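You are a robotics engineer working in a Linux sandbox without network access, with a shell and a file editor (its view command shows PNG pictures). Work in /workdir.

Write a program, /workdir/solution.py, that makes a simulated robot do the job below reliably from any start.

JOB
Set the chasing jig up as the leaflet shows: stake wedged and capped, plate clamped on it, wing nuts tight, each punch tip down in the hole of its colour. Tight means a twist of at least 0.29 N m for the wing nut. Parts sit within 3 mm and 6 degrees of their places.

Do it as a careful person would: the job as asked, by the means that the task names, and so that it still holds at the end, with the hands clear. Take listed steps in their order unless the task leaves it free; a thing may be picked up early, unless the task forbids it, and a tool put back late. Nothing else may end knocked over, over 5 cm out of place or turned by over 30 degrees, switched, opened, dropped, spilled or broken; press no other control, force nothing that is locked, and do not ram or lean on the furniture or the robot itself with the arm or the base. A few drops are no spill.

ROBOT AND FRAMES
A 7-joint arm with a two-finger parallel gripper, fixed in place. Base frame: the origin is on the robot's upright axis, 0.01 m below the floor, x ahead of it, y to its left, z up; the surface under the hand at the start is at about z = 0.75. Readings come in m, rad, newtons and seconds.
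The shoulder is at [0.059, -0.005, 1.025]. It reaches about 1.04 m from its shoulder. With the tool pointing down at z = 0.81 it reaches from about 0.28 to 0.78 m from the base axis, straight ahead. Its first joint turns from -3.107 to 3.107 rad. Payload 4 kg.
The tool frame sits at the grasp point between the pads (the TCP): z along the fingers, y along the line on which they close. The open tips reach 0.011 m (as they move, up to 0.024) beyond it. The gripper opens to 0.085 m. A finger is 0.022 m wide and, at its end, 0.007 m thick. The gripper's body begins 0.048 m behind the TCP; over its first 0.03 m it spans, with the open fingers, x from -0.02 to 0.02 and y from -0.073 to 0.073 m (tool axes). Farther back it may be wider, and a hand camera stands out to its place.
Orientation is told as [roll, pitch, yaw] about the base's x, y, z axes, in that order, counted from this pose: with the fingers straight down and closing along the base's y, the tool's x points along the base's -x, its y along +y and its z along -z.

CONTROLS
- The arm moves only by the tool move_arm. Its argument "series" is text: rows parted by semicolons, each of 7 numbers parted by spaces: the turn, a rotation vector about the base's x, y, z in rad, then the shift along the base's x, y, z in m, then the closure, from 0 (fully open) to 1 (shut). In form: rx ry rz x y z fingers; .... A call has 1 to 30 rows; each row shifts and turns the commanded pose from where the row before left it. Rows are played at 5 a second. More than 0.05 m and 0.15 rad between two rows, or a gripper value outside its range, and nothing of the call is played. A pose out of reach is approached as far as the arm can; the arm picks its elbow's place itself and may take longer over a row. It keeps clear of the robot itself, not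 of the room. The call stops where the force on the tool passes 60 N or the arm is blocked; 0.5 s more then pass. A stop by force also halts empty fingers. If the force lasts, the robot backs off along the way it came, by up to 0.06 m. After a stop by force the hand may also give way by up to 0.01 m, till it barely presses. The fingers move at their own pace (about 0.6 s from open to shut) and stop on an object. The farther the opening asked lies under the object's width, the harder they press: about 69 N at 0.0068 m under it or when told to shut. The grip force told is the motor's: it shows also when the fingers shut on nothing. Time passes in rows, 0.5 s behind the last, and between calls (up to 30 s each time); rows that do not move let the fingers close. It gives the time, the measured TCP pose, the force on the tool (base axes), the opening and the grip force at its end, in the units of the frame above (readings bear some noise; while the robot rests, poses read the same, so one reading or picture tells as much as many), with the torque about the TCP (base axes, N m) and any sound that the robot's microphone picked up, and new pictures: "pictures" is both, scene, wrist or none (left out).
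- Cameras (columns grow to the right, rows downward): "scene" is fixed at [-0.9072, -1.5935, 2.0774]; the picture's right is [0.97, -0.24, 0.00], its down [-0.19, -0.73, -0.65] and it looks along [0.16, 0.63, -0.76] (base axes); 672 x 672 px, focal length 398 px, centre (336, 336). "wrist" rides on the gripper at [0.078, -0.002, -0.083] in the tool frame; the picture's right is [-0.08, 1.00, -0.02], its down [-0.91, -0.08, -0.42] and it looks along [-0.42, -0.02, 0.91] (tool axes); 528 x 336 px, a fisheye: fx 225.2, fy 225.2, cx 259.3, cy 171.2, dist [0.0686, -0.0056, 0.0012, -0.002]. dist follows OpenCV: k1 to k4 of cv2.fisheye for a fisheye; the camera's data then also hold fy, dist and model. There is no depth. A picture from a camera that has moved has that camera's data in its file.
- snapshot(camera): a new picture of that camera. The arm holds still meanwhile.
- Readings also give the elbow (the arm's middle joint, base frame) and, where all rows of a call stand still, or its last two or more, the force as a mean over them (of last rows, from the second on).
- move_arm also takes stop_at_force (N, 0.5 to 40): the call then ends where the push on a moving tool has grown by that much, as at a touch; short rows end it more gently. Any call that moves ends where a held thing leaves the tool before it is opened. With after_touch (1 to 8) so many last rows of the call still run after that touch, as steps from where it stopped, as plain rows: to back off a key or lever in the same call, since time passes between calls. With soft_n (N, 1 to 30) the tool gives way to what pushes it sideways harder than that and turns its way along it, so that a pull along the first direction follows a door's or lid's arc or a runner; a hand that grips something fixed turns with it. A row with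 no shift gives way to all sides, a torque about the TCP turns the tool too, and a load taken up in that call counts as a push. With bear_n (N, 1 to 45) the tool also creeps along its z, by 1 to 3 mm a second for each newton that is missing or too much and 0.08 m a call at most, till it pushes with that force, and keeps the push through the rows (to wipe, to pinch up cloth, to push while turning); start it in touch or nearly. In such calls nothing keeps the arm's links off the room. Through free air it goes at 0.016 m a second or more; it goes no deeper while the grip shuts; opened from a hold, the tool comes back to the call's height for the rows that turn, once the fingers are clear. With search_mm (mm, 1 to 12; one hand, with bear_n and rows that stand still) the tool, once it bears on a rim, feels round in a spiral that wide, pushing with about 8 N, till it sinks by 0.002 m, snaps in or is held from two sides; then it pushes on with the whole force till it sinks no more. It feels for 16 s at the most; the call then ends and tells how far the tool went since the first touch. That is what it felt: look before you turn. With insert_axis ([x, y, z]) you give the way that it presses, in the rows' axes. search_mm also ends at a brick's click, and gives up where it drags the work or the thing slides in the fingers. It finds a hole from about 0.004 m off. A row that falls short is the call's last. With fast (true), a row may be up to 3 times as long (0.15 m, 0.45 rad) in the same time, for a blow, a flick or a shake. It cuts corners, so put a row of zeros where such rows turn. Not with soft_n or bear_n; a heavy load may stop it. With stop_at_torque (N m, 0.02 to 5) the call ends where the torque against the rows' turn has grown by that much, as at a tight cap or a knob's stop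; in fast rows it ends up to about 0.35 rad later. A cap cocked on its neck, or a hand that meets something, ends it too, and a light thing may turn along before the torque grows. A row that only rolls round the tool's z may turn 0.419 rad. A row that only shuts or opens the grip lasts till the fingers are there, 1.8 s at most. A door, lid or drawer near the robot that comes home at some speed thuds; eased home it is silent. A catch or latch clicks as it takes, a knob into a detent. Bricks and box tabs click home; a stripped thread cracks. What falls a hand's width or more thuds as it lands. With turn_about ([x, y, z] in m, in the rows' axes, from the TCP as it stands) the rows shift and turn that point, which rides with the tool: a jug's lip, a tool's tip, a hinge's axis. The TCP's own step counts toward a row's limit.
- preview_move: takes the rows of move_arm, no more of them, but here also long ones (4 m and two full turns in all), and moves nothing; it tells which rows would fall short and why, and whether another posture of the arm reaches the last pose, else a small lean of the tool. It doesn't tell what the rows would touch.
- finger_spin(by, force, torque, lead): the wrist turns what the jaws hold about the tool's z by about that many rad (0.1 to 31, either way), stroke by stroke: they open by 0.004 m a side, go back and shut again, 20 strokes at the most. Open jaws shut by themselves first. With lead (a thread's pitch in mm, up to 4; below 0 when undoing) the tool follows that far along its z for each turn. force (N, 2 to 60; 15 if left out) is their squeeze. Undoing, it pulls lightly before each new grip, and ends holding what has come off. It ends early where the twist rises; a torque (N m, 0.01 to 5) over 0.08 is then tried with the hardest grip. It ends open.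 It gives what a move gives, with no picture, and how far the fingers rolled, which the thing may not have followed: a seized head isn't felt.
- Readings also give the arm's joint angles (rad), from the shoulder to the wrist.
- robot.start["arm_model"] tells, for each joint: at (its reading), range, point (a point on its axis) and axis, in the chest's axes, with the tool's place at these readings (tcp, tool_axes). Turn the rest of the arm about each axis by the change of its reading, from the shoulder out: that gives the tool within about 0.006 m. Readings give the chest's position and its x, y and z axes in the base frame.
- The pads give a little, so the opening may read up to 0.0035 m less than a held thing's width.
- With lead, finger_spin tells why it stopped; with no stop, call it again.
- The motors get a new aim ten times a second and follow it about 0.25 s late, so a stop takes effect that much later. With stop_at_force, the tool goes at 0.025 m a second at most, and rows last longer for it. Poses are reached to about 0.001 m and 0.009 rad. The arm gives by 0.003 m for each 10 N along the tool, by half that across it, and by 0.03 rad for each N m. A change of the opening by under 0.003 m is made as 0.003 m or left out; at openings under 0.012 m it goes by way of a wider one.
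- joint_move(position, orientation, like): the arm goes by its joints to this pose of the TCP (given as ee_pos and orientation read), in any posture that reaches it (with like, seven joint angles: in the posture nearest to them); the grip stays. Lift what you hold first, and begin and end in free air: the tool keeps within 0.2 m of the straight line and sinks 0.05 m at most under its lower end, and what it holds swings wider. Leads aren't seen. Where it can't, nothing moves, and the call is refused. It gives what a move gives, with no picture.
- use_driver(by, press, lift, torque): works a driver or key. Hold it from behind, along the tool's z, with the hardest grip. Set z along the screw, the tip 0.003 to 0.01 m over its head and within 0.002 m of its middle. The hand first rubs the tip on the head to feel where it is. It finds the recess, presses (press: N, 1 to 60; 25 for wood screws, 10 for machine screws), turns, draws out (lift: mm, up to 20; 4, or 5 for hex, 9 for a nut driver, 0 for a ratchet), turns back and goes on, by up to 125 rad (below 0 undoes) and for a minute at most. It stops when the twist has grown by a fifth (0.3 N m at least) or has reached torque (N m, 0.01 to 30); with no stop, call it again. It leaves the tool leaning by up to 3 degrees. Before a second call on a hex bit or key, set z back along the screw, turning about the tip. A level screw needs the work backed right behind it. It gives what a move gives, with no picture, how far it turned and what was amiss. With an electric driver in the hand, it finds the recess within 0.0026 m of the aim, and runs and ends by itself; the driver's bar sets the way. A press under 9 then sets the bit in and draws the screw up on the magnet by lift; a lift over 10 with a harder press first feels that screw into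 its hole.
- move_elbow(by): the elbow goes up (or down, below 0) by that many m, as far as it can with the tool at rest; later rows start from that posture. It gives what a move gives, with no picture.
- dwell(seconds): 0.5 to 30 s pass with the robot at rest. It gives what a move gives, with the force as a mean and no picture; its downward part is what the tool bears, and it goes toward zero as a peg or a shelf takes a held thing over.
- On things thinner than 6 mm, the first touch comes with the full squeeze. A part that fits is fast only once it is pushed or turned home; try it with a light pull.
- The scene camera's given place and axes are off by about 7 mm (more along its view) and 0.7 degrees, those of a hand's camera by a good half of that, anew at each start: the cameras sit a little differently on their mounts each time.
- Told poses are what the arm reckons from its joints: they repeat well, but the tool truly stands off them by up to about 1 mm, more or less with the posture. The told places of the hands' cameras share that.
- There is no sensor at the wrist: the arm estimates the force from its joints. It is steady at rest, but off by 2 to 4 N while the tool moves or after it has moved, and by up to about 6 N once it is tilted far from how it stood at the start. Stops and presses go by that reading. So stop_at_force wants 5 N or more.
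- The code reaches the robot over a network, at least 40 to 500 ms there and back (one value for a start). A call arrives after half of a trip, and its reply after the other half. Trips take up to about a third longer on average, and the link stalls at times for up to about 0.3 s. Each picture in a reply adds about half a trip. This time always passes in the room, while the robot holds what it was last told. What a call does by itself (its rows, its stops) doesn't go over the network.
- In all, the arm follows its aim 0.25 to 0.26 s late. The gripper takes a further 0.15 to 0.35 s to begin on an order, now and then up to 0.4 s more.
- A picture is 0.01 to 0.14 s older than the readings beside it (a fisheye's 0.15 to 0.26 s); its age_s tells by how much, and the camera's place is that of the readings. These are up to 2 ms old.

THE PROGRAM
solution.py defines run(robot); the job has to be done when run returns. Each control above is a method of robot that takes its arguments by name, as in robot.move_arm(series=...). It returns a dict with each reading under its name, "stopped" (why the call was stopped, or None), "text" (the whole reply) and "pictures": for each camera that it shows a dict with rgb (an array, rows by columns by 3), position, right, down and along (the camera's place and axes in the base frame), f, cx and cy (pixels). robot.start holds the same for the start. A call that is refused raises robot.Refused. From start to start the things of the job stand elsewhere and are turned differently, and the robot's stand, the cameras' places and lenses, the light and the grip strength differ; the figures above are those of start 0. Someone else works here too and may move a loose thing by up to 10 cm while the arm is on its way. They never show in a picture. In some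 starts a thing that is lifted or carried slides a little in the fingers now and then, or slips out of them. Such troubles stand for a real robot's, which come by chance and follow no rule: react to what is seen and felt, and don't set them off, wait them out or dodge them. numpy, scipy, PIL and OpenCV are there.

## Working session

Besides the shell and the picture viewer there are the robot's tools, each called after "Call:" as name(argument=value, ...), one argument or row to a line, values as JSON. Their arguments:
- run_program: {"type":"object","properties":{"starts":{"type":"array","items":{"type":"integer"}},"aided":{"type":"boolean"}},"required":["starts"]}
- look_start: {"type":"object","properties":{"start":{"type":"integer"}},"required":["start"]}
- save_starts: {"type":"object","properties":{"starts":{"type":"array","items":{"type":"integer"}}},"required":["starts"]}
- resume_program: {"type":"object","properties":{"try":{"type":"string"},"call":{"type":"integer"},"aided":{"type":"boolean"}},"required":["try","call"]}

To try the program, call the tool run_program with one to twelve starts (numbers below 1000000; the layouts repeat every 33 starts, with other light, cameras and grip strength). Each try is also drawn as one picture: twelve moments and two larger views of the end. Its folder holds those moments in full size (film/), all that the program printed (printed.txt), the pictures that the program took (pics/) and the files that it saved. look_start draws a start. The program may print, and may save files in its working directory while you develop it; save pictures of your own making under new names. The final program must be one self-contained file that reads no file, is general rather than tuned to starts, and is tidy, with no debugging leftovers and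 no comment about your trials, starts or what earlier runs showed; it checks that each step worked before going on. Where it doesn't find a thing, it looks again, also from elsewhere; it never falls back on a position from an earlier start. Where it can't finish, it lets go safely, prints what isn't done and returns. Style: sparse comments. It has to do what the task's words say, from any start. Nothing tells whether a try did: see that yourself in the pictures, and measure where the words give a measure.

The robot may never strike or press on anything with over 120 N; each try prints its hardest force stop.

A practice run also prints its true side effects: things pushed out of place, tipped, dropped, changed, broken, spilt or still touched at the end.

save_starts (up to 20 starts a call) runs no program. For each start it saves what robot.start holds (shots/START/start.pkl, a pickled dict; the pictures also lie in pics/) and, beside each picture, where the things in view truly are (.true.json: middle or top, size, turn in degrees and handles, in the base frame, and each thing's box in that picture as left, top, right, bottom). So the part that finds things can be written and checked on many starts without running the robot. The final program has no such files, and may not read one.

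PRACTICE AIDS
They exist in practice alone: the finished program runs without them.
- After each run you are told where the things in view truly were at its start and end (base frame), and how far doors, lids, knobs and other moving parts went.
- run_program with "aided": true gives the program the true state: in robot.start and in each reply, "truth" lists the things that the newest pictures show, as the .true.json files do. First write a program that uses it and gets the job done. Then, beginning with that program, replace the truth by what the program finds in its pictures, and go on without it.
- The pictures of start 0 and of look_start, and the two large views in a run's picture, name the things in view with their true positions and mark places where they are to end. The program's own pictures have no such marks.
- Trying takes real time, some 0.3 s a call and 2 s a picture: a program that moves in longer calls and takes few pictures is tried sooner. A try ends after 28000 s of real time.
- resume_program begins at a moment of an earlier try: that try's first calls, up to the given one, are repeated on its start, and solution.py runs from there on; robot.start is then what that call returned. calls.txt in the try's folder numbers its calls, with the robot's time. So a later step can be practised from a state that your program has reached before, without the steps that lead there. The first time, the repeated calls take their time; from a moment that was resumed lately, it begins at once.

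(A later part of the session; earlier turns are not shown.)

```bash
cd /workdir && cat src/f_bench.py && cat src/h_look.py
```

```text
# ---------------------------------------------------------------- the bench

WALL, EASEL, ALIKE, TAPER = 1.0, 0.34, 0.6, 0.077
SLOTS = np.array([(x, 0, 6) for x in (-64.5, -21.5, 21.5, 64.5)])


def opened(mask, radius):
    return cv2.morphologyEx(mask.astype(np.uint8), cv2.MORPH_OPEN, disc(int(radius / CELL))) > 0


def colour_at(points, views, keep):
    """The chroma of the more strongly coloured of the looks that the views had at some points."""
    colours = []
    for view in views:
        uv = view.project(points)
        seen = keep(points, view.eye) & (sample(view.clear, uv) > 0.99)
        if seen.mean() > 0.5:
            colours.append(np.median(chroma(sample(view.rgb, uv[seen])), axis=0) - view.optics.green)
    return np.median(sorted(colours, key=norm)[len(colours) // 2:], axis=0) if colours else np.zeros(2)


def band_colour(punch, views, keep, height=71):
    points = apply(punch.T, np.outer([height - 3, height, height + 3], EZ) * PUNCH.mm)
    return colour_at(points, [view for view in views if abs(unit(view.eye - points[2]) @ punch.T[:3, 2]) < 0.92], keep)


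def rating(thing, views, keep):
    """From about 0.7 up, the views show the thing there."""
    support, contrast, colour = agreement(thing.kind.shape, thing.T, views, keep)
    if thing.kind is PUNCH:
        band, shaft = band_colour(thing, views, keep), band_colour(thing, views, keep, 55)
        return support + (min(norm(band - shaft) - 0.25, 0.3) if band.any() else 0 if upright(thing.T) else -0.3)
    warmth = colour[0] - colour[1]
    off_colour = {STAKE: warmth - 0.25, DOG: warmth - 0.2, CAP: 0.4 - warmth}.get(thing.kind, 0)
    return support + contrast / 2 - np.clip(3 * off_colour, 0, 0.6)


def refined(kind, poses, views, keep):
    """The rating of the thing that fits best near one of some guessed poses, and that thing."""
    things = [Thing(kind, settle(kind, T, views, keep)) for T in poses]
    return max(((rating(thing, views, keep), thing) for thing in things), key=lambda pair: pair[0])


def propped(thing, views, keep):
    """The rating of the thing that fits best near a guessed one if it may tilt any way, and that thing."""
    kind, tilts = thing.kind, lifted(np.vstack([[0, 0], circle(0.15, n=4), circle(0.4, n=6)]), 0)
    starts = [resting(kind, rot(tilt) @ thing.T[:3, :3], thing.spot) for tilt in tilts]
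    return refined(kind, [settle_freely(kind, T, views, keep) for T in starts], views, keep)


def slotted(T, views, keep):
    """The rating of the punch that fits best in a slot of the stand, where it is free to lean, and that punch."""
    waist = apply(T, EZ * 24 * PUNCH.mm)
    straight = pose(waist - EZ * 24 * PUNCH.mm)
    found = refined(PUNCH, [straight], views, keep)
    leaning = [turned(straight, tilt, waist) for tilt in lifted(circle(0.15, n=10), 0)]
    return found if found[0] > 0.65 else refined(PUNCH, [straight] + leaning, views, keep)


def either_way_up(T, views, keep):
    """The pose of a wedge, turned over if its ends lean as they do when it lies on its slope."""
    def place(x):
        return T @ flat(x[:3], x[3]) @ pose(-EX * x[5] * 0.008, [[1 + x[4], 0, x[5]], EY, EZ])

    spread = [0.002, 0.002, 0.001, 0.05, 0.02, 0.2]
    fit = Fit(WEDGE.shape, views, place, [0, 0, 0, 0, 0, TAPER / 2], spread, (3, 2, 2, 2), keep)
    log('shear', round(fit.x[5], 3))  #D
    midline = T[:3, :3] @ unit(EX - EZ * TAPER / 2)
    return turned(T, midline * np.pi, apply(T, EZ * 7.25 * WEDGE.mm)) if fit.x[5] > TAPER / 4 else T


def has_room(thing, others):
    """Whether a thing could be there without sharing its place with another."""
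    points = apply(thing.T, thing.kind.shape.points * 0.8 + thing.kind.middle * 0.2)
    return not any(other.kind.shape.contains(apply(inv(other.T), points)).mean() > 0.03 for other in others)


class Bench:
    """What is known of the table: the jig with the parts on it, loose things, and the heights of all else."""

    def __init__(self, jig, views):
        self.jig, self.z = jig, jig[2, 3]
        self.grid = level_grid(jig[:3, 3], 0.85, CELL)
        self.placed, self.loose = [Thing(JIG, jig)], []
        rings = [apply(jig, lifted(circle(10.5, x, y, 8), RACK_TOP) * JIG.mm) for x, y in HOLES]
        self.ring_colours = unit(np.array([colour_at(ring, views, unhidden(self.placed)) for ring in rings]))
        self.chart(views)

    def others(self, thing=None):
        return [other for other in self.placed + self.loose if other is not thing]

    def file(self, thing, among):
        """Lists a thing among the placed or the loose ones."""
        for things in (self.placed, self.loose):
            things[:] = [other for other in things if other is not thing]
        among.append(thing)

    def cells(self, points):
        return (points[..., :2] - self.grid[0, 0, :2]) / CELL

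    def at(self, image, points):
        i, j = np.clip(np.round(self.cells(points)).astype(int), 0, len(image) - 1).T
        return image[i, j]

    def chart(self, views, afresh=True):
        """Maps the table top. Beyond it stands a wall, what is broad slopes like the leaflet, and the rest is low."""
        odd, weight = top_view(views, self.grid, solids_of(self.others()), lambda view, uv: sample(view.oddness, uv)[..., None])
        covered = cv2.dilate(self.relief(self.others()), disc(4)) > self.z
        odd = self.odd = np.fmin(np.select([covered, weight > 0.004], [0, odd[..., 0]], np.nan), np.nan if afresh else self.odd)
        plain = opened(odd < 1.1, 0.016) | covered
        labels, _ = ndimage.label(plain | (norm(self.grid - apply(self.jig, EX * 0.1)) < 0.34))
        top = np.argwhere(plain & (labels == self.at(labels, self.jig[:3, 3])))
        corners = cv2.boxPoints(cv2.minAreaRect(top.astype(np.float32)))
        self.table, aisle = np.zeros((2, *odd.shape), np.uint8)
        fill(self.table, corners, 1)
        fill(aisle, np.vstack([corners, corners - self.jig[:2, 0] / CELL]), 1)
        odd = np.where(self.table, odd, 0)
        beyond = (ndimage.distance_transform_edt(aisle == 0) * CELL > 0.07) & (norm(self.grid[..., :2]) > 0.6)
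        broad, low = opened(~opened(odd < 1.1, 0.008), 0.05), opened(odd > 2.5, 0.012)
        self.bulky = opened(low, 0.02) | broad | beyond
        self.clutter = np.float32(self.z + np.select([beyond, broad, low], [WALL, self.ramp(broad), 0.05]))

    def ramp(self, area):
        """Heights that rise from the front edge of an area behind the jig, more steeply than the leaflet does."""
        back, side, _ = np.moveaxis(apply(inv(self.jig), self.grid), 2, 0)
        lanes, area = ((side - side.min()) / 0.01).astype(int), area & (back > 0.17)
        front = np.ones(lanes.max() + 1)
        np.minimum.at(front, lanes[area], back[area])
        depth = back - ndimage.minimum_filter(front, 13)[lanes]
        return np.where(depth < 0, 0.1, np.minimum(0.006 + 2 * depth, EASEL))

    def relief(self, things):
        heights = np.zeros(self.grid.shape[:2], np.float32)
        for solid in sorted(solids_of(things), key=lambda solid: solid[:, 2].max()):
            fill(heights, self.cells(solid), solid[:, 2].max())
        return heights

    def likeness(self, punch, views):
        """How like the colour of each hole's ring a punch's band is, from -1 to 1; zeros where no band shows."""
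        colour = band_colour(punch, views, unhidden(self.others(punch)))
        return self.ring_colours @ unit(colour) * (norm(colour) > 0.45)

    def match_punches(self, views):
        """Shares the free holes out among the loose punches, and counts those that got one."""
        punches = [thing for thing in self.loose if thing.kind is PUNCH]
        free = [all(thing.hole != hole for thing in self.placed) for hole in range(len(HOLES))]
        rows = [self.likeness(punch, best_views(views, punch.middle, 8)) * free for punch in punches]
        table = np.reshape(rows, (-1, len(HOLES)))
        holes = {i: hole for i, hole in zip(*linear_sum_assignment(-table.clip(0))) if table[i, hole] > ALIKE}
        for i, punch in enumerate(punches):
            punch.hole = holes.get(i)
        return len(holes)

    def find(self, kind, views, centre, half, area, count, known):
        """Ratings and things of a kind that may lie in an area near a point; what is mostly hidden counts for little."""
        keep = unhidden(known)
        for T in guesses(kind, views, centre, half, known, functools.partial(self.at, area), count):
            near = best_views(views, apply(T, kind.middle))
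            score, thing = refined(kind, [T], near, keep)
            shown = max((keep(apply(thing.T, kind.hull), view.eye).mean() for view in near), default=0)
            yield score - 2 * max(0, 0.55 - shown), thing

    def may_lean(self, thing, known):
        heights = cv2.dilate(np.maximum(self.clutter, self.relief(known)), disc(2))
        return self.at(heights, apply(thing.T, thing.kind.hull)).max() - 0.004 > thing.floor > self.z - 0.004

    def sightings(self, thing, views, centre, reach, least):
        """Where a thing may be near a point, the likeliest first: on any level patch or, given views enough, leaning."""
        def ranked():
            return sorted(((score + 0.2 * (seen.floor > self.z + 0.008 and thing.kind is not PUNCH), seen)
                           for score, seen in found), key=lambda pair: -pair[0])

        known, found = self.others(thing), []
        relief, near = np.maximum(self.relief(known), self.z), norm(self.grid[..., :2] - centre[:2]) < reach
        for z in np.unique(relief[near]):
            if (opened(relief == z, 0.014) & near).any():
                found += self.find(thing.kind, views, np.r_[centre[:2], z], reach, (relief == z) & near, 3, known)
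        for guess in [thing] + [seen for _, seen in ranked()[:4]]:
            if len(views) > 2 and self.may_lean(guess, known):
                score, seen = propped(guess, views, unhidden(known))
                log('  propped', round(score, 2), describe(seen), round((seen.floor - self.z) / MM), self.may_lean(seen, known), has_room(seen, known), terr(seen))  #D
                found += [(score - 0.12, seen)] * bool(self.may_lean(seen, known))
        # A falling plate may have shoved loose things aside.
        fixed = self.placed if thing.kind is PLATE else known
        found = [(score, seen) for score, seen in ranked() if score > least and has_room(seen, fixed)]
        for score, seen in found[:1]: log('sighted', thing.kind.name, reach, round(score, 2), describe(seen), round((seen.floor - self.z) / MM), terr(seen))  #D
        return [seen for _, seen in found]

    def take_stock(self, views, least):
        """Finds the things on the table, the large ones first; those seen before make up the number."""
        wanted = {kind: kind.count - sum(thing.kind is kind for thing in self.placed) for kind in KINDS}
        earlier, self.loose, left = self.loose, [], dict(wanted)
        for group in ((PLATE, STAND, KEEPER), (CAP, STAKE), (WEDGE, DOG, NUT), (PUNCH,)):
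            self.chart(views)
            area = cv2.dilate(self.table, np.ones((121, 121))) if PLATE in group else self.table
            area = (area > 0) & (self.relief(self.others()) < self.z) & ~(self.bulky & (NUT in group or PUNCH in group))
            found = [pair for kind in group if left[kind] > 0
                     for pair in self.find(kind, views, self.jig[:3, 3], 0.7, area, left[kind] + 4, self.others())]
            found += [(least + 0.001, thing) for thing in earlier if thing.kind in group]
            for score, thing in sorted(found, key=lambda pair: -pair[0]):
                if score > least and left[thing.kind] > 0 and has_room(thing, self.others()):
                    left[thing.kind] -= 1
                    self.loose.append(thing)
                    thing.score = score  #D
                    if thing.kind is STAND:
                        near, keep = best_views(views, thing.middle, 4), unhidden(self.others())
                        self.loose += [slotted(thing.T @ pose(slot * STAND.mm), near, keep)[1] for slot in SLOTS]
            left[PUNCH] = wanted[PUNCH] - self.match_punches(views)
        self.chart(views)


# ---------------------------------------------------------------- getting about and looking

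SURVEY = [(-0.1, 0.15), (0, 0.38), (0.22, 0.36), (0.2, 0.1), (0.2, -0.15), (0.24, -0.38), (0, -0.42), (-0.1, -0.2)]
CALIBRATION = [(50, 0), (90, 25), (130, 0), (180, -22), (230, 0), (270, 25), (310, 0)]
TUCKED = (0.1, 0, 1.45, 0, 1.5)
# Slanting views: how many, the height to aim at, the thing's long axis, and how much it matters to look across that.
SLANTS = {STAKE: (2, 18, EZ, 0), WEDGE: (1, 9, EX, 2), CAP: (0, 8, EX, 0), PLATE: (0, 18, EX, 0),
          DOG: (0, 5, EX, 0), NUT: (1, 10, EY, 2), PUNCH: (0, 77, EZ, 0)}


def lookalikes(thing):
    """The poses that look much like a thing's own from above."""
    kind, axis = thing.kind, SLANTS[thing.kind][2]
    line = thing.T[:3, :3] @ axis
    if abs(line[2]) > 0.9:
        plumb = rot(np.cross(line, EZ) * np.sign(line[2])) @ thing.T[:3, :3]
        return [resting(kind, rot(EZ * turn) @ plumb, thing.spot) for turn in ALL_ROUND]
    return [flat(thing.spot, bearing(line) - bearing(rest[:3, :3] @ axis) + turn) @ rest
            for rest, _ in kind.rests for turn in ((0, np.pi) if kind is WEDGE else (0,))]


class Scout:
    """Moves the hand over the bench and keeps the knowledge of it up to date."""

    def __init__(self, robot):
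        self.arm, self.bench, self.held, self.shunned, self.leniency = Arm(robot), None, None, [], 0.0
        self.camera = inv(self.arm.tool) @ self.arm.view().camera()

    def eye_pose(self, R, point, distance):
        """The tool pose with these axes from which the camera sees a point clear of the fingers, and the ray."""
        ray = R @ self.camera[:3, :3] @ rot(EX * 12 * DEG)[:, 2]
        return pose(point - distance * ray - R @ self.camera[:3, 3], R), ray

    def look_from_high(self, R, point, distance):
        T = self.eye_pose(R, point, distance)[0]
        if np.isfinite(strain(T)):
            self.arm.swing(posture(T), T)
        return self.arm.look()

    def find_jig(self):
        """Finds the jig, and from views all round it the size of things and the camera's true place."""
        arm, view = self.arm, self.arm.view()
        JIG.resize(1)
        top = (norm(chroma(view.rgb) - view.table_colour()) < 0.1) & (view.clear > 0)
        spots = view.on_level(np.argwhere(top)[:, ::-1], 0.745)
        ahead = bearing(np.unique(np.round(spots[norm(spots[:, :2]) < 0.85] / 0.03), axis=0).sum(axis=0))
        for swing, yaw in itertools.product((0, 0.35, -0.35, 0.7, -0.7), (180, 130)):
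            toward = ahead + swing
            view = self.look_from_high(hand(toward + yaw * DEG, -10 * DEG), heading(toward) * 0.48 + EZ * 0.78, 0.36)
            fits = [Fit(JIG.shape, [view], sized_pose, guess, [0.02, 0.02, 0.003, 0.1, 0.1], (8, 6, 4, 3))
                    for guess in jig_guesses(view, 0.745)]
            fit = max(fits, key=lambda fit: fit.quality, default=None)
            if fit and fit.quality > 0.65:
                break
        else:
            raise Trouble("the jig was not found")
        centre = apply(sized_pose(fit.x), [0, -0.03, 0.08])
        self.views = [view] + [self.look_from_high(hand(bearing(centre) + yaw * DEG, pitch * DEG), centre,
                                                   0.28 if pitch else 0.24) for yaw, pitch in CALIBRATION]
        fit = calibrated(fit.x, self.views)
        log('calibrated', fit.x, round(fit.quality, 2))  #D
        if fit.quality < 0.7:
            raise Trouble("the views of the jig do not agree")
        arm.optics.mount = fit.x[5:]
        arm.optics.green = np.median([view.table_colour() for view in self.views], axis=0)
        self.camera = inv(view.tool) @ view.camera()
        for kind in KINDS:
            kind.resize(fit.x[4])
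        self.bench = Bench(flat(fit.x[:3], fit.x[3]), self.views)

    def terrain(self, thing=None):
        return Terrain(self.bench, self.bench.others(thing), body_points(self.camera[:3, 3]))

    def dislike(self, T):
        """A cost for poses like those where something went wrong."""
        return sum(1.5 for bad in self.shunned if norm((T - bad)[:3, 3]) < 0.08 and np.trace(T[:3, :3].T @ bad[:3, :3]) > 2.8)

    def route(self, T, later, terrain):
        """The lowest way across for the hand and its load: a pose above the present one, postures, and a pose above T."""
        def too_near(stops):
            return (depth > -0.02 for depth in terrain.sweep(stops, arm.gap, *load))

        arm, load = self.arm, [apply(self.held.hold, self.held.thing.kind.hull)] if self.held else []
        heights = np.arange(min(arm.aim[2, 3], T[2, 3], self.bench.z + 0.36), self.bench.z + 0.45, 0.02)
        for inward, height in itertools.product((0, 0.4, 1), heights):
            A, B = above(arm.aim, height), above(T, height)
            a, b = posture_like(A, arm.joints), posture(B, T, *later)
            tucked = [q + inward * (np.r_[q[0], TUCKED, q[6]] - q) for q in (a, b)]
            stops = [a, *(tucked if inward else level_way(a, b) if self.held else ()), b]
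            if not any(too_near(stops)):
                break
        # A hand that already stands too near something may leave by the highest way.
        return A, None if any(itertools.dropwhile(bool, too_near(stops))) else stops[1:], B

    def travel(self, T, *later):
        """Up, across and down to T, in a posture that suits the later poses too."""
        arm = self.arm
        A, stops, B = self.route(T, later, self.terrain(self.held and self.held.thing))
        across = stops and arm.line(A) and all(map(arm.swing, stops[:-1])) and arm.swing(stops[-1], B)
        if not (across and (B is T or arm.line(T, 0.022))):
            log('no way', bool(stops), arm.reply['stopped'])  #D
            self.shunned.append(T)
            raise Trouble("the way was not free")

    def look_at(self, point, distances, ray_cost, thing=None):
        """Takes a picture of a point from the handiest place."""
        terrain, sight, options = self.terrain(), self.terrain(thing), []
        for yaw, pitch, (rank, distance) in itertools.product(ALL_ROUND, np.arange(-50, 51, 10) * DEG, enumerate(distances)):
            T, ray = self.eye_pose(hand(yaw, pitch), point, distance)
            line = point - np.outer(np.arange(0.02, 0.16, 0.008), ray)
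            blocked = 3 * (sight.depth(line, 0) > 0) + (sight.depth(line, 1) > 0) + 0.4 * (sight.depth(line, 2) > 0)
            turn = abs(wrist_turn(T) - self.arm.joints[6])
            cost = ray_cost(ray) + 0.5 * rank + 0.15 * turn + self.dislike(T) + (blocked if thing else 0)
            options.append((cost, [(shifted(T, -0.015 * EZ), self.arm.gap, 0.5), (T, self.arm.gap, 1)], T))
        _, T = terrain.cheapest(options)
        if T is None:
            raise Trouble("there is no place to look from")
        self.travel(T)
        return self.arm.look()

    def look_down(self, point, distances=(0.2, 0.25, 0.3), thing=None):
        return self.look_at(point, distances, lambda ray: 8 * (1 + ray[2]), thing)

    def look_aslant(self, thing, views=()):
        def cost(ray):
            seen_before = any(unit(ray[:2]) @ unit(other[:2]) > 0.85 and other[2] > -0.85 for other in earlier)
            return 8 * (ray[2] + 0.6) ** 2 + 4 * seen_before + across * (ray @ thing.T[:3, :3] @ axis) ** 2

        _, height, axis, across = SLANTS[thing.kind]
        earlier = [unit(thing.middle - view.eye) for view in views]
        return self.look_at(apply(thing.T, EZ * height * thing.kind.mm), (0.17, 0.21, 0.26), cost, thing)

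    def look_round(self, thing, views, count):
        """Makes some views of a thing up to a number with slanting ones."""
        while len(views) < count:
            views.append(self.look_aslant(thing, views))
        return views

    def survey(self):
        """Looks over the whole table and lists the loose things."""
        bench, views = self.bench, []
        self.arm.jaws(OPEN)
        for x, y in SURVEY:
            with contextlib.suppress(Trouble):
                views.append(self.look_down(apply(bench.jig, [x, y, 0]), (0.33, 0.29, 0.4, 0.46)))
                bench.chart(self.views + views)
        self.shunned += [view.tool for view in views]
        self.views = views
        bench.take_stock(views, 0.52 - self.leniency)
        for thing in bench.loose:
            if thing.kind is PUNCH and not band_colour(thing, views, unhidden(bench.others(thing))).any():
                with contextlib.suppress(Trouble):
                    views = views + [self.look_aslant(thing)]
                    bench.match_punches(views)
                    log('band look', thing.hole)  #D
        log('stock', [(t.kind.name, t.hole if t.kind is PUNCH else round(t.score, 2)) for t in bench.loose])  #D

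    def look_close(self, thing):
        """Finds a thing from close above its place, after a trouble also from the sides; gives the views."""
        bench, least = self.bench, 0.72 - 1.5 * self.leniency
        for _ in range(3):
            views = [self.look_down(thing.middle, (0.24, 0.28) if thing.kind is PLATE else (0.18, 0.22, 0.27), thing)]
            found = bench.sightings(thing, views, thing.middle, 0.04, least)
            if self.leniency and (found or bench.may_lean(thing, bench.others(thing))):
                found = bench.sightings(thing, self.look_round(thing, views, 3), thing.middle, 0.04, least - 0.08)
            if not found:
                raise Gone(thing)
            off, thing.T = norm(found[0].middle - thing.middle), found[0].T
            if off < 0.015:
                break
        bench.chart(views[:1], afresh=False)
        return views

    def inspect(self, thing):
        """Finds a loose thing's exact pose; what the view from above leaves open, slanting ones tell."""
        kind, keep = thing.kind, unhidden(self.bench.others(thing))
        if kind is PUNCH and upright(thing.T):
            return self.inspect_punch(thing, keep)
        on_end = kind is WEDGE and thing.T[2, 0] > 0.97
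        views = self.look_round(thing, [], 3) if on_end else self.look_close(thing)
        if SLANTS[kind][0]:
            self.look_round(thing, views, 1 + SLANTS[kind][0])
            log('  alike', [(describe(t), round(s, 2)) for s, t in sorted((refined(kind, [T], views, keep) for T in lookalikes(thing)), key=lambda p: -p[0])[:3]] if kind is not STAKE else '')  #D
            thing.T = refined(kind, [thing.T] + lookalikes(thing), views, keep)[1].T
        if kind is WEDGE and upright(thing.T) and self.leniency:
            thing.T = either_way_up(thing.T, views[1:], keep)
        if SLANTS[kind][0]:  #D
            log('  slant', describe(thing), terr(thing))  #D

    def inspect_punch(self, punch, keep):
        views = [self.look_aslant(punch)]
        score, seen = slotted(punch.T, views, keep)
        if score > 0.55 and (score < 0.8 or seen.T[2, 2] < 0.999):
            score, seen = slotted(punch.T, self.look_round(punch, views, 3), keep)
        log('punch', round(score, 2), self.bench.likeness(seen, views).round(2), describe(seen), len(views), terr(seen))  #D
        punch.T = seen.T
        if score < 0.55 or self.bench.likeness(punch, views)[punch.hole] < ALIKE:
            self.survey()
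            raise Trouble("the punch is not where it was")

    def find_again(self, thing):
        """Looks for a thing round the place where it last was, and then over the whole table."""
        last, centre, views, tried = thing.T, np.r_[thing.middle[:2], self.bench.z], [], []
        fallen = thing.T = resting(thing.kind, last[:3, :3], centre)
        self.arm.jaws(OPEN)
        for x, y in [(0, 0), *circle(0.045, n=3)]:
            with contextlib.suppress(Trouble):
                views.append(self.look_down(centre + [x, y, 0], (0.27, 0.32, 0.38)))
            for seen in self.bench.sightings(thing, views, centre, 0.16, 0.62 - self.leniency)[:4]:
                if all(norm(seen.middle - spot) > 0.02 for spot in tried):
                    thing.T = seen.T
                    tried.append(seen.middle)
                    with contextlib.suppress(Trouble):
                        return self.look_close(thing)
                    thing.T = fallen
        thing.T = last
        self.survey()
```

```bash
cd /workdir && sed -n 1,30p runs/091_start3104/log.txt | cut -c1-700; sed -n 178,260p runs/091_start3104/log.txt | cut -c1-420; cat dev/show.py; cat dev/util.py | head -80
```

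```text
[0] ===== 0 find the jig t 0.0 cpu 0
[17] calibrated [ 0.4935  0.1613  0.7334  0.1333  0.9875  0.0029  0.0031 -0.0022 -0.0069 -0.0009  0.0013] 0.93
[17] jig [0.4935 0.1613 0.7334] 7.637740105396832 0.9875271292593281
[17] ===== 1 find the parts t 43.3 cpu 4
[33] stock [('plate', np.float64(1.2)), ('punch stand', np.float64(1.14)), ('punch', np.int64(1)), ('punch', np.int64(2)), ('punch', np.int64(0)), ('punch', np.int64(3)), ('keeper', np.float64(1.12)), ('cap', np.float64(1.37)), ('stake', np.float64(1.12)), ('wedge', np.float64(1.34)), ('dog', np.float64(1.18)), ('dog', np.float64(1.15)), ('wing nut', np.float64(0.98)), ('wing nut', np.float64(0.96)), ('wing nut', np.float64(0.89)), ('dog', np.float64(0.85))]
[33] ===== 2 set the stake t 79.4 cpu 79
[36] TROUBLE the stake is not where it was
[38] sighted stake 0.16 0.9 rest 0/0 16 | err [-146.1   67.7   30.6] yaw -32.1 tilt 81 
[48]   propped 0.46 rest 84/28 -3 True True | err [-0.1 -1.8 -2.4] yaw -5.8 tilt 81 
[48]   propped 0.46 rest 84/28 -3 True True | err [-0.1 -1.8 -2.3] yaw -5.8 tilt 81 
[48]   propped 0.42 rest 85/-43 -3 True True | err [ 0.4 -1.5 -2.3] yaw -5.1 tilt 81 
[48]   propped 0.35 rest 88/-8 -2 True True | err [-0.9 -4.1 -0.4] yaw -9.6 tilt 81 
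[48]   propped 0.35 rest 91/29 -3 True True | err [ 0.1 -5.2 -0.4] yaw -10.7 tilt 81 
[52] sighted stake 0.16 0.72 rest 80/27 0 | err [-1.5  0.1 -0.3] yaw -5.1 tilt 81 
[54]   propped 0.73 rest 81/28 -3 True True | err [-0.7 -1.2 -2.9] yaw -5.0 tilt 81 
[54]   propped 0.73 rest 81/28 -3 True True | err [-0.7 -1.3 -2.9] yaw -5.0 tilt 81 
[54]   propped 0.65 rest 80/124 -3 True True | err [-0.8 -0.9 -3.6] yaw -4.6 tilt 81 
[54]   propped 0.73 rest 82/28 -3 True True | err [-0.8 -1.2 -2.7] yaw -5.1 tilt 81 
[54] sighted stake 0.16 0.72 rest 80/27 0 | err [-1.8 -0.1 -0.4] yaw -5.0 tilt 81 
[56]   propped 0.67 rest 82/28 -3 True True | err [-0.6 -1.3 -3.2] yaw -5.1 tilt 81 
[56]   propped 0.67 rest 82/28 -3 True True | err [-0.6 -1.3 -3.2] yaw -5.1 tilt 81 
[56]   propped 0.6 rest 81/-56 -3 True True | err [-1.1 -0.9 -2.9] yaw -4.7 tilt 81 
[56] sighted stake 0.16 0.61 rest 80/27 0 | err [-1.5  0.  -0.4] yaw -5.2 tilt 81 
[74] stock [('keeper', np.float64(1.25)), ('punch stand', np.float64(1.17)), ('punch', np.int64(1)), ('punch', np.int64(2)), ('punch', np.int64(0)), ('punch', np.int64(3)), ('plate', np.float64(1.17)), ('cap', np.float64(1.39)), ('stake', 0.5), ('wedge', np.float64(1.34)), ('dog', np.float64(1.16)), ('dog', np.float64(1.13)), ('dog', np.float64(1.09)), ('wing nut', np.float64(1.01)), ('wing nut', np.float64(0.89)), ('wing nut', np.float64(0.88))]
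[77] TROUBLE the stake is not where it was
[79] sighted stake 0.16 0.85 rest 0/0 16 | err [-153.5   81.6   30.6] yaw -34.8 tilt 81 
[83] sighted stake 0.16 0.65 rest 80/39 0 | err [-1.8  0.9 -0.2] yaw -4.3 tilt 81 
[91]   propped 0.51 rest 85/28 -4 True True | err [ 0.5 -2.  -2.9] yaw -6.5 tilt 81 
[91]   propped 0.51 rest 85/28 -4 True True | err [ 0.5 -2.  -2.9] yaw -6.5 tilt 81 
[91]   propped 0.5 rest 85/28 -4 True True | err [ 0.5 -2.1 -2.9] yaw -6.6 tilt 81 
[566] plate at 0.94 [ 1.  -0.5 -0. ] | err [-0.5 -0.2 -0.5] yaw 13.6 tilt 0 
[566] ===== 8 set dog 1 t 1930.2 cpu 1235
[569] TROUBLE the dog is not where it was
[571] sighted dog 0.16 0.68 rest 0/0 0 | err [-0.4 -0.6  0.2] yaw -2.1 tilt 0 
[577]   propped 0.66 rest 60/95 -5 False False | err [-71.3  38.8   2.6] yaw -39.7 tilt 0 
[577]   propped 0.71 rest 105/91 -6 False False | err [-69.8  40.8   0.6] yaw -39.8 tilt 0 
[579]   propped 0.5 rest 54/100 -5 False False | err [-70.4  38.4   3.4] yaw 43.5 tilt 0 
[579]   propped 0.66 rest 100/90 -6 False False | err [-69.   41.3   1. ] yaw -38.2 tilt 0 
[579] sighted dog 0.16 0.61 rest 0/0 0 | err [-0.2  0.3  0.2] yaw -0.0 tilt 0 
[596] stock [('punch stand', np.float64(1.16)), ('punch', np.int64(1)), ('punch', np.int64(2)), ('punch', np.int64(0)), ('punch', np.int64(3)), ('keeper', np.float64(0.69)), ('dog', np.float64(1.13)), ('dog', np.float64(1.07)), ('wing nut', np.float64(1.01)), ('wing nut', np.float64(0.89)), ('wing nut', np.float64(0.88)), ('dog', np.float64(0.65))]
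[606]   propped 0.63 rest 91/72 -14 False True | err [-68.4  43.4  -1.8] yaw -40.4 tilt 0 
[606]   propped 0.64 rest 88/104 -10 False True | err [-68.2  41.4  -1. ] yaw -40.5 tilt 0 
[606]   propped 0.6 rest 97/78 -16 False True | err [-68.5  43.3  -4.9] yaw -41.5 tilt 0 
[606]   propped 0.47 rest 89/132 -6 False True | err [-72.2  77.3   9.2] yaw -37.1 tilt 0 
[606]   propped 0.48 rest 91/76 -1 True True | err [-72.6  79.7  10.5] yaw -37.2 tilt 0 
[606] TROUBLE the dog is not where it was
[608] sighted dog 0.16 0.68 rest 0/0 71 | err [-128.8   23.4   71.2] yaw -6.2 tilt 0 
[612] sighted dog 0.04 0.76 rest 90/90 0 | err [-65.6  38.4   5.8] yaw -36.6 tilt 0 
[620]   propped 0.59 rest 92/92 -4 False True | err [-66.9  37.6   2.2] yaw -39.9 tilt 0 
[620]   propped 0.59 rest 93/91 -4 False True | err [-66.9  37.6   2.1] yaw -40.0 tilt 0 
[620]   propped 0.57 rest 90/79 0 True True | err [-67.   39.6  10.1] yaw -39.7 tilt 0 
[620]   propped 0.34 rest 63/96 22 True True | err [-69.3  38.6  29.9] yaw -39.3 tilt 0 
[620]   propped 0.28 rest 70/-85 19 True True | err [-67.3  38.8  28. ] yaw -45.0 tilt 0 
[628]   propped 0.85 rest 113/94 -9 False False | err [-72.1  45.6  -1.4] yaw -37.6 tilt 0 
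[628]   propped 0.69 rest 87/89 21 True False | err [-131.5   10.6   27.4] yaw -37.1 tilt 0 
[628]   propped 0.69 rest 93/97 17 True False | err [-131.4   10.5   24.9] yaw -37.0 tilt 0 
[630]   propped 0.79 rest 69/81 -22 False True | err [-70.8  39.9 -11.3] yaw -36.8 tilt 0 
[630]   propped 0.58 rest 92/99 -1 True True | err [-67.7  41.4   7.4] yaw -37.4 tilt 0 
[630]   propped 0.64 rest 89/100 -2 True True | err [-68.4  47.    6.5] yaw -35.7 tilt 0 
[630]   propped 0.57 rest 116/-87 -4 True True | err [ 0.9 -4.9  4. ] yaw -22.5 tilt 0 
[630] sighted dog 0.16 0.68 rest 90/90 0 | err [-67.9  45.2   5.8] yaw -36.0 tilt 0 
[646] stock [('punch stand', np.float64(1.14)), ('punch', None), ('punch', np.int64(2)), ('punch', np.int64(0)), ('punch', np.int64(3)), ('keeper', np.float64(0.54)), ('dog', np.float64(1.13)), ('wing nut', np.float64(1.02)), ('dog', np.float64(0.97)), ('wing nut', np.float64(0.93)), ('wing nut', np.float64(0.88)), ('dog', np.float64(0.63))]
[649] sighted dog 0.04 0.66 rest 90/90 0 | err [-34.   18.3   5.8] yaw -25.5 tilt 0 
[657]   propped 0.54 rest 92/64 -15 False True | err [-67.8  41.8   0.1] yaw -41.0 tilt 0 
[657]   propped 0.67 rest 89/-86 -19 False True | err [-71.   67.4 -11.8] yaw -37.5 tilt 0 
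[657]   propped 0.54 rest 93/125 -14 False True | err [-67.6  41.5  -0.8] yaw -37.2 tilt 0 
[657]   propped 0.5 rest 93/107 -7 False True | err [-73.2  82.6   2.4] yaw -35.2 tilt 0 
[657]   propped 0.45 rest 87/88 10 True True | err [-71.5  74.6  16.9] yaw -36.6 tilt 0 
[657] TROUBLE the dog is not where it was
[659] sighted dog 0.16 0.68 rest 90/90 0 | err [-66.6  36.2   5.8] yaw -37.9 tilt 0 
[661] sighted dog 0.04 0.8 rest 90/90 0 | err [-65.8  38.3   5.8] yaw -35.2 tilt 0 
[667]   propped 0.89 rest 89/79 -21 False True | err [-67.1  43.9 -10.9] yaw -37.3 tilt 0 
[667]   propped 0.86 rest 90/100 -20 False True | err [-66.8  42.4 -11.7] yaw -37.3 tilt 0 
[667]   propped 0.87 rest 90/109 -25 False True | err [-67.1  44.6 -15.4] yaw -36.9 tilt 0 
[667]   propped 0.69 rest 103/74 -2 True True | err [-33.6  19.9  10.3] yaw -25.8 tilt 0 
[667]   propped 0.69 rest 78/102 5 True True | err [-33.8  18.3  14.2] yaw -25.3 tilt 0 
[667] sighted dog 0.04 0.76 rest 90/90 0 | err [-66.   37.9   5.8] yaw -36.9 tilt 0 
[685] stock [('punch stand', np.float64(1.16)), ('punch', np.int64(1)), ('punch', np.int64(2)), ('punch', np.int64(0)), ('punch', np.int64(3)), ('keeper', 0.46), ('dog', np.float64(1.13)), ('wing nut', np.float64(1.01)), ('wing nut', np.float64(0.93)), ('dog', np.float64(0.86)), ('wing nut', np.float64(0.86)), ('dog', np.float64(0.79))]
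[688] sighted dog 0.04 1.2 rest 0/0 0 | err [-1.1 -0.4  0.2] yaw -0.8 tilt 0 
[694] sighted dog 0.04 1.26 rest 0/0 0 | err [-1.2 -0.6  0.3] yaw -0.6 tilt 0 
[694] plan dog 1.22
[700] hover dog 1.19 [ 0.4 -0.5  0. ] | err [-0.8 -1.1  0.3] yaw -0.3 tilt 0 
[702] gripped dog 0.3 70.0 lean 0
[703] ref [0.4 0.1 0. ] | err [-0.8 -1.4  0.5] yaw -0.7 tilt 0 
[711] reseat dog 1.56 1.64 [0.4 0.1 1.1] [ 0.   0.9 -0. ] | err [-0.5  0.1 -0.8] yaw -0.5 tilt 0  gap 0.3
[711] jig shift [ 0.1  0.5 -0. ] 0.68
[713] pressed 0.1 [-0.1  0.1  0.1] [ 1.6 -0.1  2.3]
[716] confirm dog 0.77 [-0.8  0.6  0. ] | err [-0.6 -0.4 -0.3] yaw -0.4 tilt 0 
[716] ===== 9 set dog 2 t 2405.9 cpu 1474
[721] sighted dog 0.04 1.11 rest 0/0 0 | err [-1.1  1.1  0.2] yaw 0.3 tilt 0 
[721] plan dog 1.35
[726] hover dog 1.07 [ 0.5 -0.2 -0. ] | err [-0.6  0.9  0.2] yaw -0.3 tilt 0 
[729] gripped dog 0.3 69.2 lean 1
[730] ref [ 0.1 -0.   0. ] | err [-0.4 -0.   0.4] yaw 0.6 tilt 0 
[738] reseat dog 1.51 1.51 [-0.2  0.2 -0.5] [0.  0.2 0. ] | err [-0.1 -0.8 -0.5] yaw -0.1 tilt 1  gap 0.3
[738] jig shift [-0.2 -0.   0. ] 0.95
[740] pressed 0.7 [0.5 0.2 0.7] [1.3 0.9 2.9]
[743] confirm dog 0.92 [-0.1  0.9  0. ] | err [-1.1 -1.3 -0.3] yaw -0.4 tilt 0 
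[743] ===== 10 set dog 3 t 2452.7 cpu 1476
[746] TROUBLE the dog is not where it was
[749] sighted dog 0.16 0.75 rest 90/90 0 | err [-148.6  -71.     5.8] yaw -12.5 tilt 0 
[758]   propped 0.59 rest 83/76 -27 False True | err [-161.   -77.9  -15.2] yaw -22.4 tilt 0 
[758]   propped 0.43 rest 71/90 3 True True | err [-153.8  -59.     9.4] yaw -12.0 tilt 0 
[758]   propped 0.54 rest 110/104 -7 False True | err [-154.7  -59.6    3. ] yaw -3.2 tilt 0 
[760] sighted dog 0.16 0.61 rest 90/90 0 | err [-142.5  -73.6    5.8] yaw -14.4 tilt 0 
[762]   propped 0.51 rest 50/70 -12 False False | err [-154.7  -64.4   -0.2] yaw -1.0 tilt 0 
[762]   propped 0.71 rest 68/93 -7 False False | err [-158.2  -61.9    0.3] yaw -6.2 tilt 0 
[762]   propped 0.59 rest 91/116 -9 False False | err [-107.9 -142.8    2.1] yaw -1.4 tilt 0 
[762]   propped 0.57 rest 105/110 -25 False True | err [ -89.  -172.1  -14.2] yaw -12.9 tilt 0 
[764]   propped 0.31 rest 114/82 -19 False False | err [-158.1  -83.7   -9.1] yaw -14.5 tilt 0 
[764]   propped 0.45 rest 127/90 -13 False False | err [-155.4  -69.3   -5.9] yaw -3.5 tilt 0 
[764]   propped 0.57 rest 96/92 -2 True False | err [-109.3 -142.2    4.6] yaw 3.5 tilt 0 
[764]   propped 0.59 rest 75/116 -22 False True | err [-106.6 -142.7  -10.9] yaw -12.1 tilt 0 
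# usage: show.py RUN cols zoom [view numbers...]
exec(open('/workdir/dev/util.py').read())
r=rundir(sys.argv[1]); fs=[f'{r}/v{int(n):04d}.pkl' for n in sys.argv[4:]] or sorted(glob.glob(r+'/v*.pkl'))
V=[loadview(f) for f in fs]; sheet([overlay(v,[],float(sys.argv[3])) for v in V],int(sys.argv[2]),labels=[v.n for v in V])
import sys,glob,pickle,functools,time,json
for f in sorted(glob.glob('/workdir/src/[a-y]_*.py')): exec(compile(open(f).read(),f,'exec'))
np.set_printoptions(precision=4,suppress=True,linewidth=160)
def tool_of(d): return pose(d['ee_pos'],Rotation.from_euler('xyz',d['orientation']).as_matrix()@TOOL_DOWN)
def told(w):
    u,_,vt=np.linalg.svd(np.array([w['right'],w['down'],w['along']]).T); return pose(w['position'],u@vt)
def oldview(f,start,mount,gap=0.085):
    st=pickle.load(open(f'/workdir/shots/{start}/start.pkl','rb'))
    X=inv(told(st['pictures']['wrist']))@tool_of(st)
    w=pickle.load(open(f,'rb'))['pictures']['wrist']
    return View(w,told(w)@X,gap,mount)
def overlay(v,items,z=2,crop=None,mask=False,gain=1):
    im=np.clip(v.rgb*gain,0,255).astype(np.uint8)
    x0=y0=0
    if crop is not None:
        c,h=crop; c=v.project(c); x0=int(np.clip(c[0]-h,0,528-2*h)); y0=int(np.clip(c[1]-h,0,336-2*h)); im=im[y0:y0+2*h,x0:x0+2*h]
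    im=cv2.resize(im,None,fx=z,fy=z,interpolation=cv2.INTER_CUBIC)
    for sh,T,s in items:
        i,_=sh.visible(apply(inv(T),v.eye)/s)
        for u in v.project(apply(T,sh.points[i]*s)):
            cv2.circle(im,tuple(np.round(((u-[x0,y0]+.5)*z-.5)*8).astype(int)),7,(0,255,255),-1,cv2.LINE_AA,3)
    if mask:
        cs,_=cv2.findContours((v.clear>0).astype(np.uint8),cv2.RETR_LIST,cv2.CHAIN_APPROX_NONE)
        cv2.polylines(im,[((c-[x0,y0]+.5)*z).astype(np.int32) for c in cs],True,(255,0,255))
    return np.ascontiguousarray(im[::-1,::-1])
def sheet(ims,cols,name='m',labels=None):
    ims=[np.ascontiguousarray(i) for i in ims]
    if labels:
        for i,l in zip(ims,labels): cv2.putText(i,str(l),(3,13),0,0.45,(255,255,0),1)
    while len(ims)%cols: ims.append(ims[0]*0)
    cv2.imwrite(f'/workdir/pics/{name}.png',np.vstack([np.hstack(ims[i:i+cols]) for i in range(0,len(ims),cols)])[:,:,::-1])
def loadview(f,mount=None):
    d=pickle.load(open(f,'rb')); w=d['w']; w['rgb']=cv2.imdecode(w['png'],1)
    o=mount or Optics()
    if mount is None: o.mount=d['mount']; o.green=d.get('green',o.green)
    v=View(w,d['tool'],d['gap'],o); v.truth=d['truth']; v.n=int(f[-8:-4]); return v
def lastrun(k=1): return sorted(glob.glob('/workdir/runs/*'),key=lambda s:int(s.split('/')[-1].split('_')[0]))[-k]
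def rundir(n):
    n=str(n).split('_'); return glob.glob('/workdir/runs/%03d_start%s'%(int(n[0]),n[1] if len(n)>1 else '*'))[0]
def ortho(v,T,half,px=400,grid=5,gain=1):
    g=(np.arange(px)-px/2+.5)/px*2*half
    X,Y=np.meshgrid(g,-g); P=apply(T,np.stack([X,Y,0*X],-1)*MM)
    im=np.clip(cv2.remap(v.rgb,v.project(P).astype(np.float32),None,cv2.INTER_CUBIC)*gain,0,255).astype(np.uint8)
    if grid:
      for x in np.arange(-(half//grid)*grid,half,grid):
        for y in np.arange(-(half//grid)*grid,half,grid):
            cv2.circle(im,(int(px/2+x*px/2/half),int(px/2-y*px/2/half)),2 if x==0 or y==0 else 1,(255,0,255) if x==0 or y==0 else (0,255,255),-1)
    return im
def alltruth(V,start=None):
    T={}
    L=[t for v in V for t in v.truth or []]
    if start is not None and start<33:
        for c in ('scene','wrist'): L+=json.load(open(f'/workdir/shots/{start}/pics/000_{c}.true.json'))['things']
    for t in L: T[(t['name'],round(t['centre'][0],2),round(t['centre'][1],2))]=t
    return list(T.values())
def survey_run(r):
    mount=Optics(); V=[loadview(f,mount) for f in sorted(glob.glob(rundir(r)+'/v*.pkl'))]; JIG.resize(1)
    F=max([Fit(JIG.shape,[V[0]],sized_pose,g,[.02,.02,.003,.1,.1],[8,6,4,3]) for g in jig_guesses(V[0],.745)],key=lambda f:f.quality)
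    F=Fit(JIG.shape,V,sized_pose,np.r_[F.x,np.zeros(6)],[.01,.01,.02,.05,.05]+[.004]*3+[.007]*3,[10,8,6,4,3,2,2],calibrate=True)
    mount.mount=F.x[5:]
    for v in V: del v.clear
    mount.green=np.median([v.table_colour() for v in V],0)
    for k in KINDS: k.resize(F.x[4])
    return V,flat(F.x[:3],F.x[3]),F.x[4]
TN={'keeper':'keeper','stake':'steel','wedge':'wedge','cap':'cap','plate':'plate','dog':'dog','nut':'nut','wing nut':'nut','stand':'stand','punch stand':'stand','punch':'banded'}
def nearest(TT,kind,p):
    L=[t for t in TT if TN[kind.name] in t['name']]
    if not L: return None,np.ones(3)*9
    t=min(L,key=lambda t:norm(t['centre']-p)); return t,(p-t['centre'])
SURVEYS=['13_0','13_13']+['14_%d'%s for s in (2,6,7,8,11,16,18,19,21,24,26,27)]
```

View /workdir/runs/091_start3104/film.png

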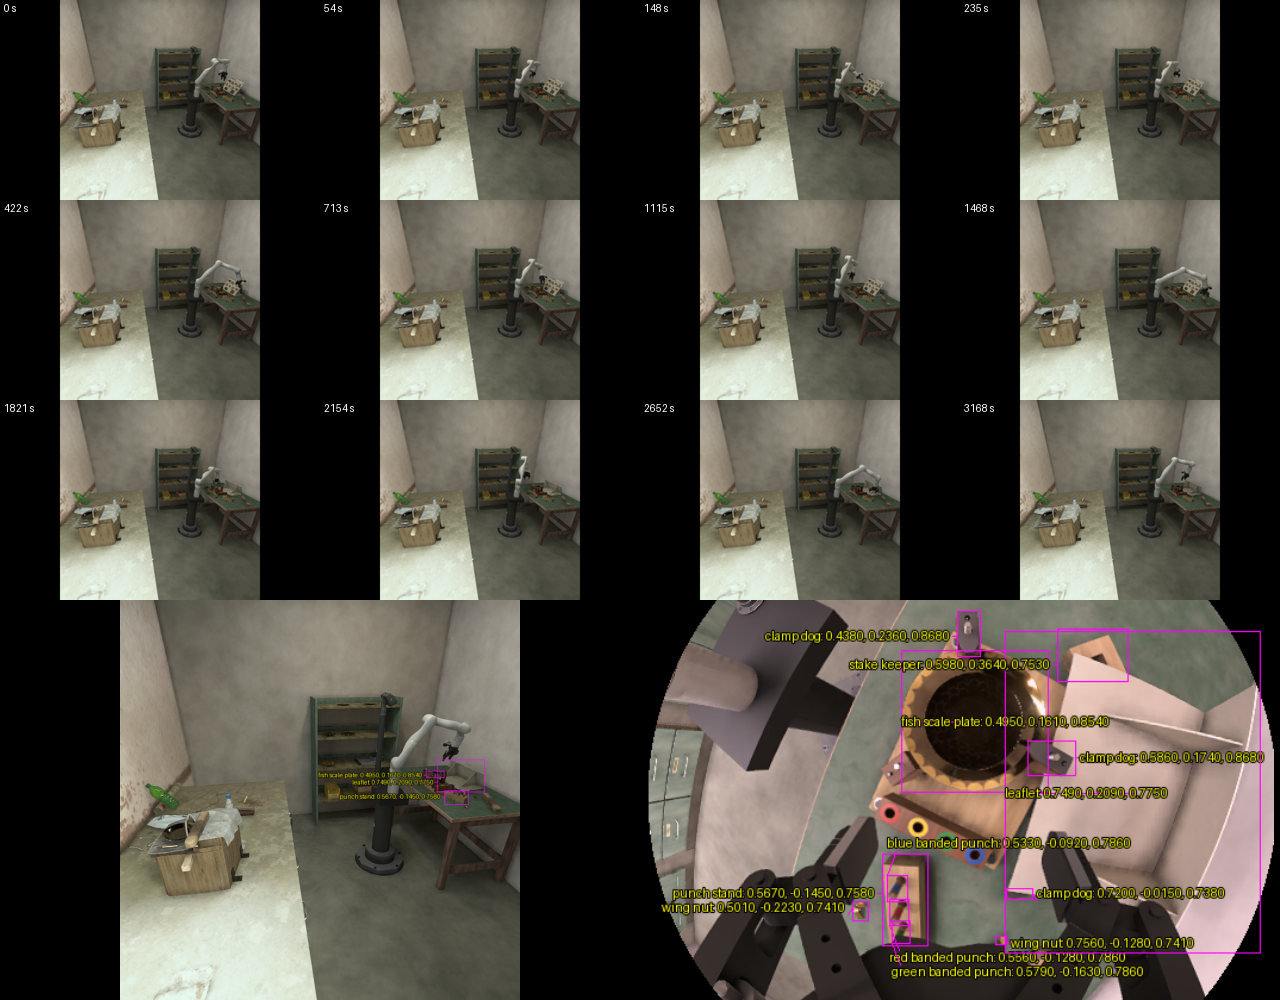

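```bash
cd /workdir && ls runs/091_start3104/v*.pkl | sed 's/.*v0*//;s/.pkl//' | tr '\n' ' '; sed -n 96,135p runs/091_start3104/log.txt | cut -c1-200; python3 dev/show.py 91_3104 3 1 22 24 36 38 42 48 52 54 56; cat runs/091_start3104/printed.txt | tail -20 | cut -c1-300
```

```text
3 5 7 9 11 13 15 17 19 21 23 25 27 29 31 33 36 38 40 42 44 48 52 54 56 59 62 64 66 68 70 72 74 77 79 81 83 85 87 91 93 95 98 101 103 105 107 109 111 113 116 118 120 122 126 130 134 136 138 140 142 144 146 148 150 152 154 157 159 161 163 165 167 169 171 175 177 179 181 185 189 191 193 195 197 199 201 203 205 207 209 211 214 216 218 220 222 225 227 229 231 233 235 237 239 243 245 247 249 251 254 257 259 261 263 265 267 269 272 275 277 279 281 284 286 288 292 294 296 298 300 302 304 306 308 310 312 314 316 318 320 322 324 328 332 334 336 338 341 343 346 348 350 352 354 357 359 361 365 368 370 372 375 378 380 383 386 388 390 392 395 397 399 402 405 414 421 425 428 434 438 446 452 456 460 465 468 476 492 497 501 505 513 519 523 526 536 544 555 566 569 571 573 575 577 579 582 584 586 588 590 592 594 596 598 602 606 608 610 612 616 620 624 628 630 632 634 636 638 640 642 644 646 649 653 657 659 661 665 667 671 673 675 677 679 681 683 685 688 691 694 700 703 711 716 721 726 730 738 743 746 749 751 755 758 760 762 764 767 769 771 773 775 777 779 781 785 789 793 796 798 800 803 807 811 814 818 822 824 826 828 830 834 838 840 842 844 846 848 850 852 855 857 860 865 871 873 875 880 886 888 890 895 902 904 906 908 910 912 914 916 919 923 927 931 935 940 944 948 952 954 958 962 965 [318] TROUBLE the stake is not where it was
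[322] sighted stake 0.16 0.48 rest 76/76 21 | err [-128.9 -378.2   21. ] yaw -40.8 tilt 81 
[332]   propped 0.08 rest 103/75 24 True True | err [-135.1 -380.5   33.6] yaw -28.6 tilt 81 
[332]   propped -0.11 rest 108/20 22 True True | err [-148.6 -379.9   34.4] yaw -28.2 tilt 81 
[332]   propped -0.31 rest 96/98 23 True False | err [-152.6 -372.3   28.8] yaw -39.3 tilt 81 
[332]   propped -0.31 rest 75/-6 30 True True | err [-152.  -377.1   28.1] yaw -36.4 tilt 81 
[332]   propped -0.22 rest 83/-98 18 True False | err [-148.8 -379.5   18.6] yaw -24.7 tilt 81 
[334]   propped 0.3 rest 85/81 7 True True | err [ -17.9 -301.3    8.3] yaw -13.0 tilt 81 
[334]   propped 0.51 rest 16/0 -27 False True | err [  61.  -515.2  -10. ] yaw -22.1 tilt 81 
[334]   propped 0.29 rest 61/79 -13 False True | err [ -19.4 -296.4   -5.1] yaw -8.2 tilt 81 
[334]   propped 0.35 rest 112/19 -27 False True | err [  -9.5 -365.3  -12.9] yaw -13.2 tilt 81 
[336]   propped 0.36 rest 92/80 -2 True True | err [ -17.5 -301.7    1.3] yaw -11.4 tilt 81 
[336]   propped 0.29 rest 94/95 -7 False True | err [ -19.9 -303.5   -2.3] yaw -3.5 tilt 81 
[336]   propped 0.31 rest 92/83 -5 False True | err [ -17.6 -301.6   -1.3] yaw -10.3 tilt 81 
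[336]   propped 0.4 rest 90/83 -18 False True | err [ -19.7 -298.2  -15.6] yaw -12.4 tilt 81 
[354] stock [('plate', np.float64(1.23)), ('punch stand', np.float64(1.16)), ('punch', np.int64(1)), ('punch', np.int64(2)), ('punch', np.int64(0)), ('punch', np.int64(3)), ('keeper', np.float64(1.15)
[357] TROUBLE the stake is not where it was
[359] sighted stake 0.16 0.56 rest 0/0 0 | err [  -4.5 -775.1   14.5] yaw -32.4 tilt 81 
[372]   propped 0.35 rest 102/40 -2 True True | err [  58.5 -861.6    6.5] yaw -24.4 tilt 81 
[392] stock [('plate', np.float64(1.2)), ('keeper', np.float64(1.18)), ('punch stand', np.float64(1.1)), ('punch', np.int64(1)), ('punch', np.int64(2)), ('punch', np.int64(0)), ('punch', np.int64(3)),
[395] sighted stake 0.04 0.65 rest 90/15 0 | err [-0.6 -3.6  2.1] yaw -6.9 tilt 81 
[399]   propped 0.58 rest 90/-56 -2 False True | err [-0.3 -3.9 -0.3] yaw -6.9 tilt 81 
[399] sighted stake 0.04 0.58 rest 90/14 0 | err [-0.9 -4.   2. ] yaw -7.0 tilt 81 
[399]   alike 
[399]   slant rest 89/14 | err [-0.9 -3.8  1.9] yaw -6.9 tilt 81 
[399] plan stake inf
[399]   detour righted 20.43
[402] hover stake 0.49 [-0.1  1.   0. ] | err [-2.  -1.7  1.9] yaw -8.6 tilt 81 
[404] gripped stake 0.2 69.9 lean 26
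[405] ref [ 1.3  0.4 -0.1] | err [-2.8 -2.1  2.5] yaw -6.6 tilt 81 
[414] reseat stake 0.53 0.95 [ 3.6 -3.4 -0.6] [ 0.   8.2 -0.2] | err [-4.5  3.  -1.7] yaw -13.2 tilt 9  gap 0.2
[414]    SLID | err [-0.9 -0.4 -2.3] yaw -12.9 tilt 9 
[415] set down -0.8
[421] sighted stake 0.04 1.17 rest 0/0 0 | err [-1.1 -0.5 -1.5] yaw -12.9 tilt 0 
[428]   propped 0.12 rest 64/44 -10 False True | err [ -2.3 -13.6 -17.9] yaw 18.4 tilt 0 
[428] sighted stake 0.04 0.6 rest 0/0 0 | err [-1.2 -0.4 -1.5] yaw -12.9 tilt 0 
[428]   alike 
[428]   slant rest 0/0 | err [-1.2 -0.4 -1.5] yaw -0.0 tilt 0 
[428] plan stake 0.05
[434] hover stake 1.08 [ 0.2 -0.6 -0. ] | err [-0.9 -1.  -1.5] yaw 1.9 tilt 0 
Stopped because the dog can't be taken where it lies. Not done: set dog 3, start wing nut 1, tighten wing nut 1, start wing nut 2, tighten wing nut 2, start wing nut 3, tighten wing nut 3, rack punch 1, rack punch 2, rack punch 3, rack punch 4, check the clamped plate.Traceback (most recent call last):
  File "/workdir/dev/show.py", line 4, in <module>
    V=[loadview(f) for f in fs]; sheet([overlay(v,[],float(sys.argv[3])) for v in V],int(sys.argv[2]),labels=[v.n for v in V])
       ~~~~~~~~^^^
  File "<string>", line 33, in loadview
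FileNotFoundError: [Errno 2] No such file or directory: '/workdir/runs/091_start3104/v0022.pkl'
```

```bash
cd /workdir && python3 dev/show.py 91_3104 3 1 21 23 36 38 42 48 52 54 56; sed -n 34,58p runs/091_start3104/calls.txt | cut -c1-220
```

```text
34 112.5 s joint_move
35 115.6 s joint_move
36 116.4 s move_arm
37 119.5 s joint_move
38 120.3 s move_arm
39 130.5 s joint_move
40 131.3 s move_arm
41 136.7 s joint_move
42 137.5 s move_arm
43 142.8 s joint_move
44 143.6 s move_arm
45 147.9 s move_arm
46 154.7 s joint_move
47 155.8 s move_arm
48 156.6 s move_arm
49 166.9 s move_arm
50 172.3 s joint_move
51 173.9 s move_arm
52 175.5 s move_arm
53 185.3 s joint_move
54 186.1 s move_arm
55 203.6 s joint_move
56 204.4 s move_arm
57 222.5 s joint_move
58 224.6 s joint_move
```

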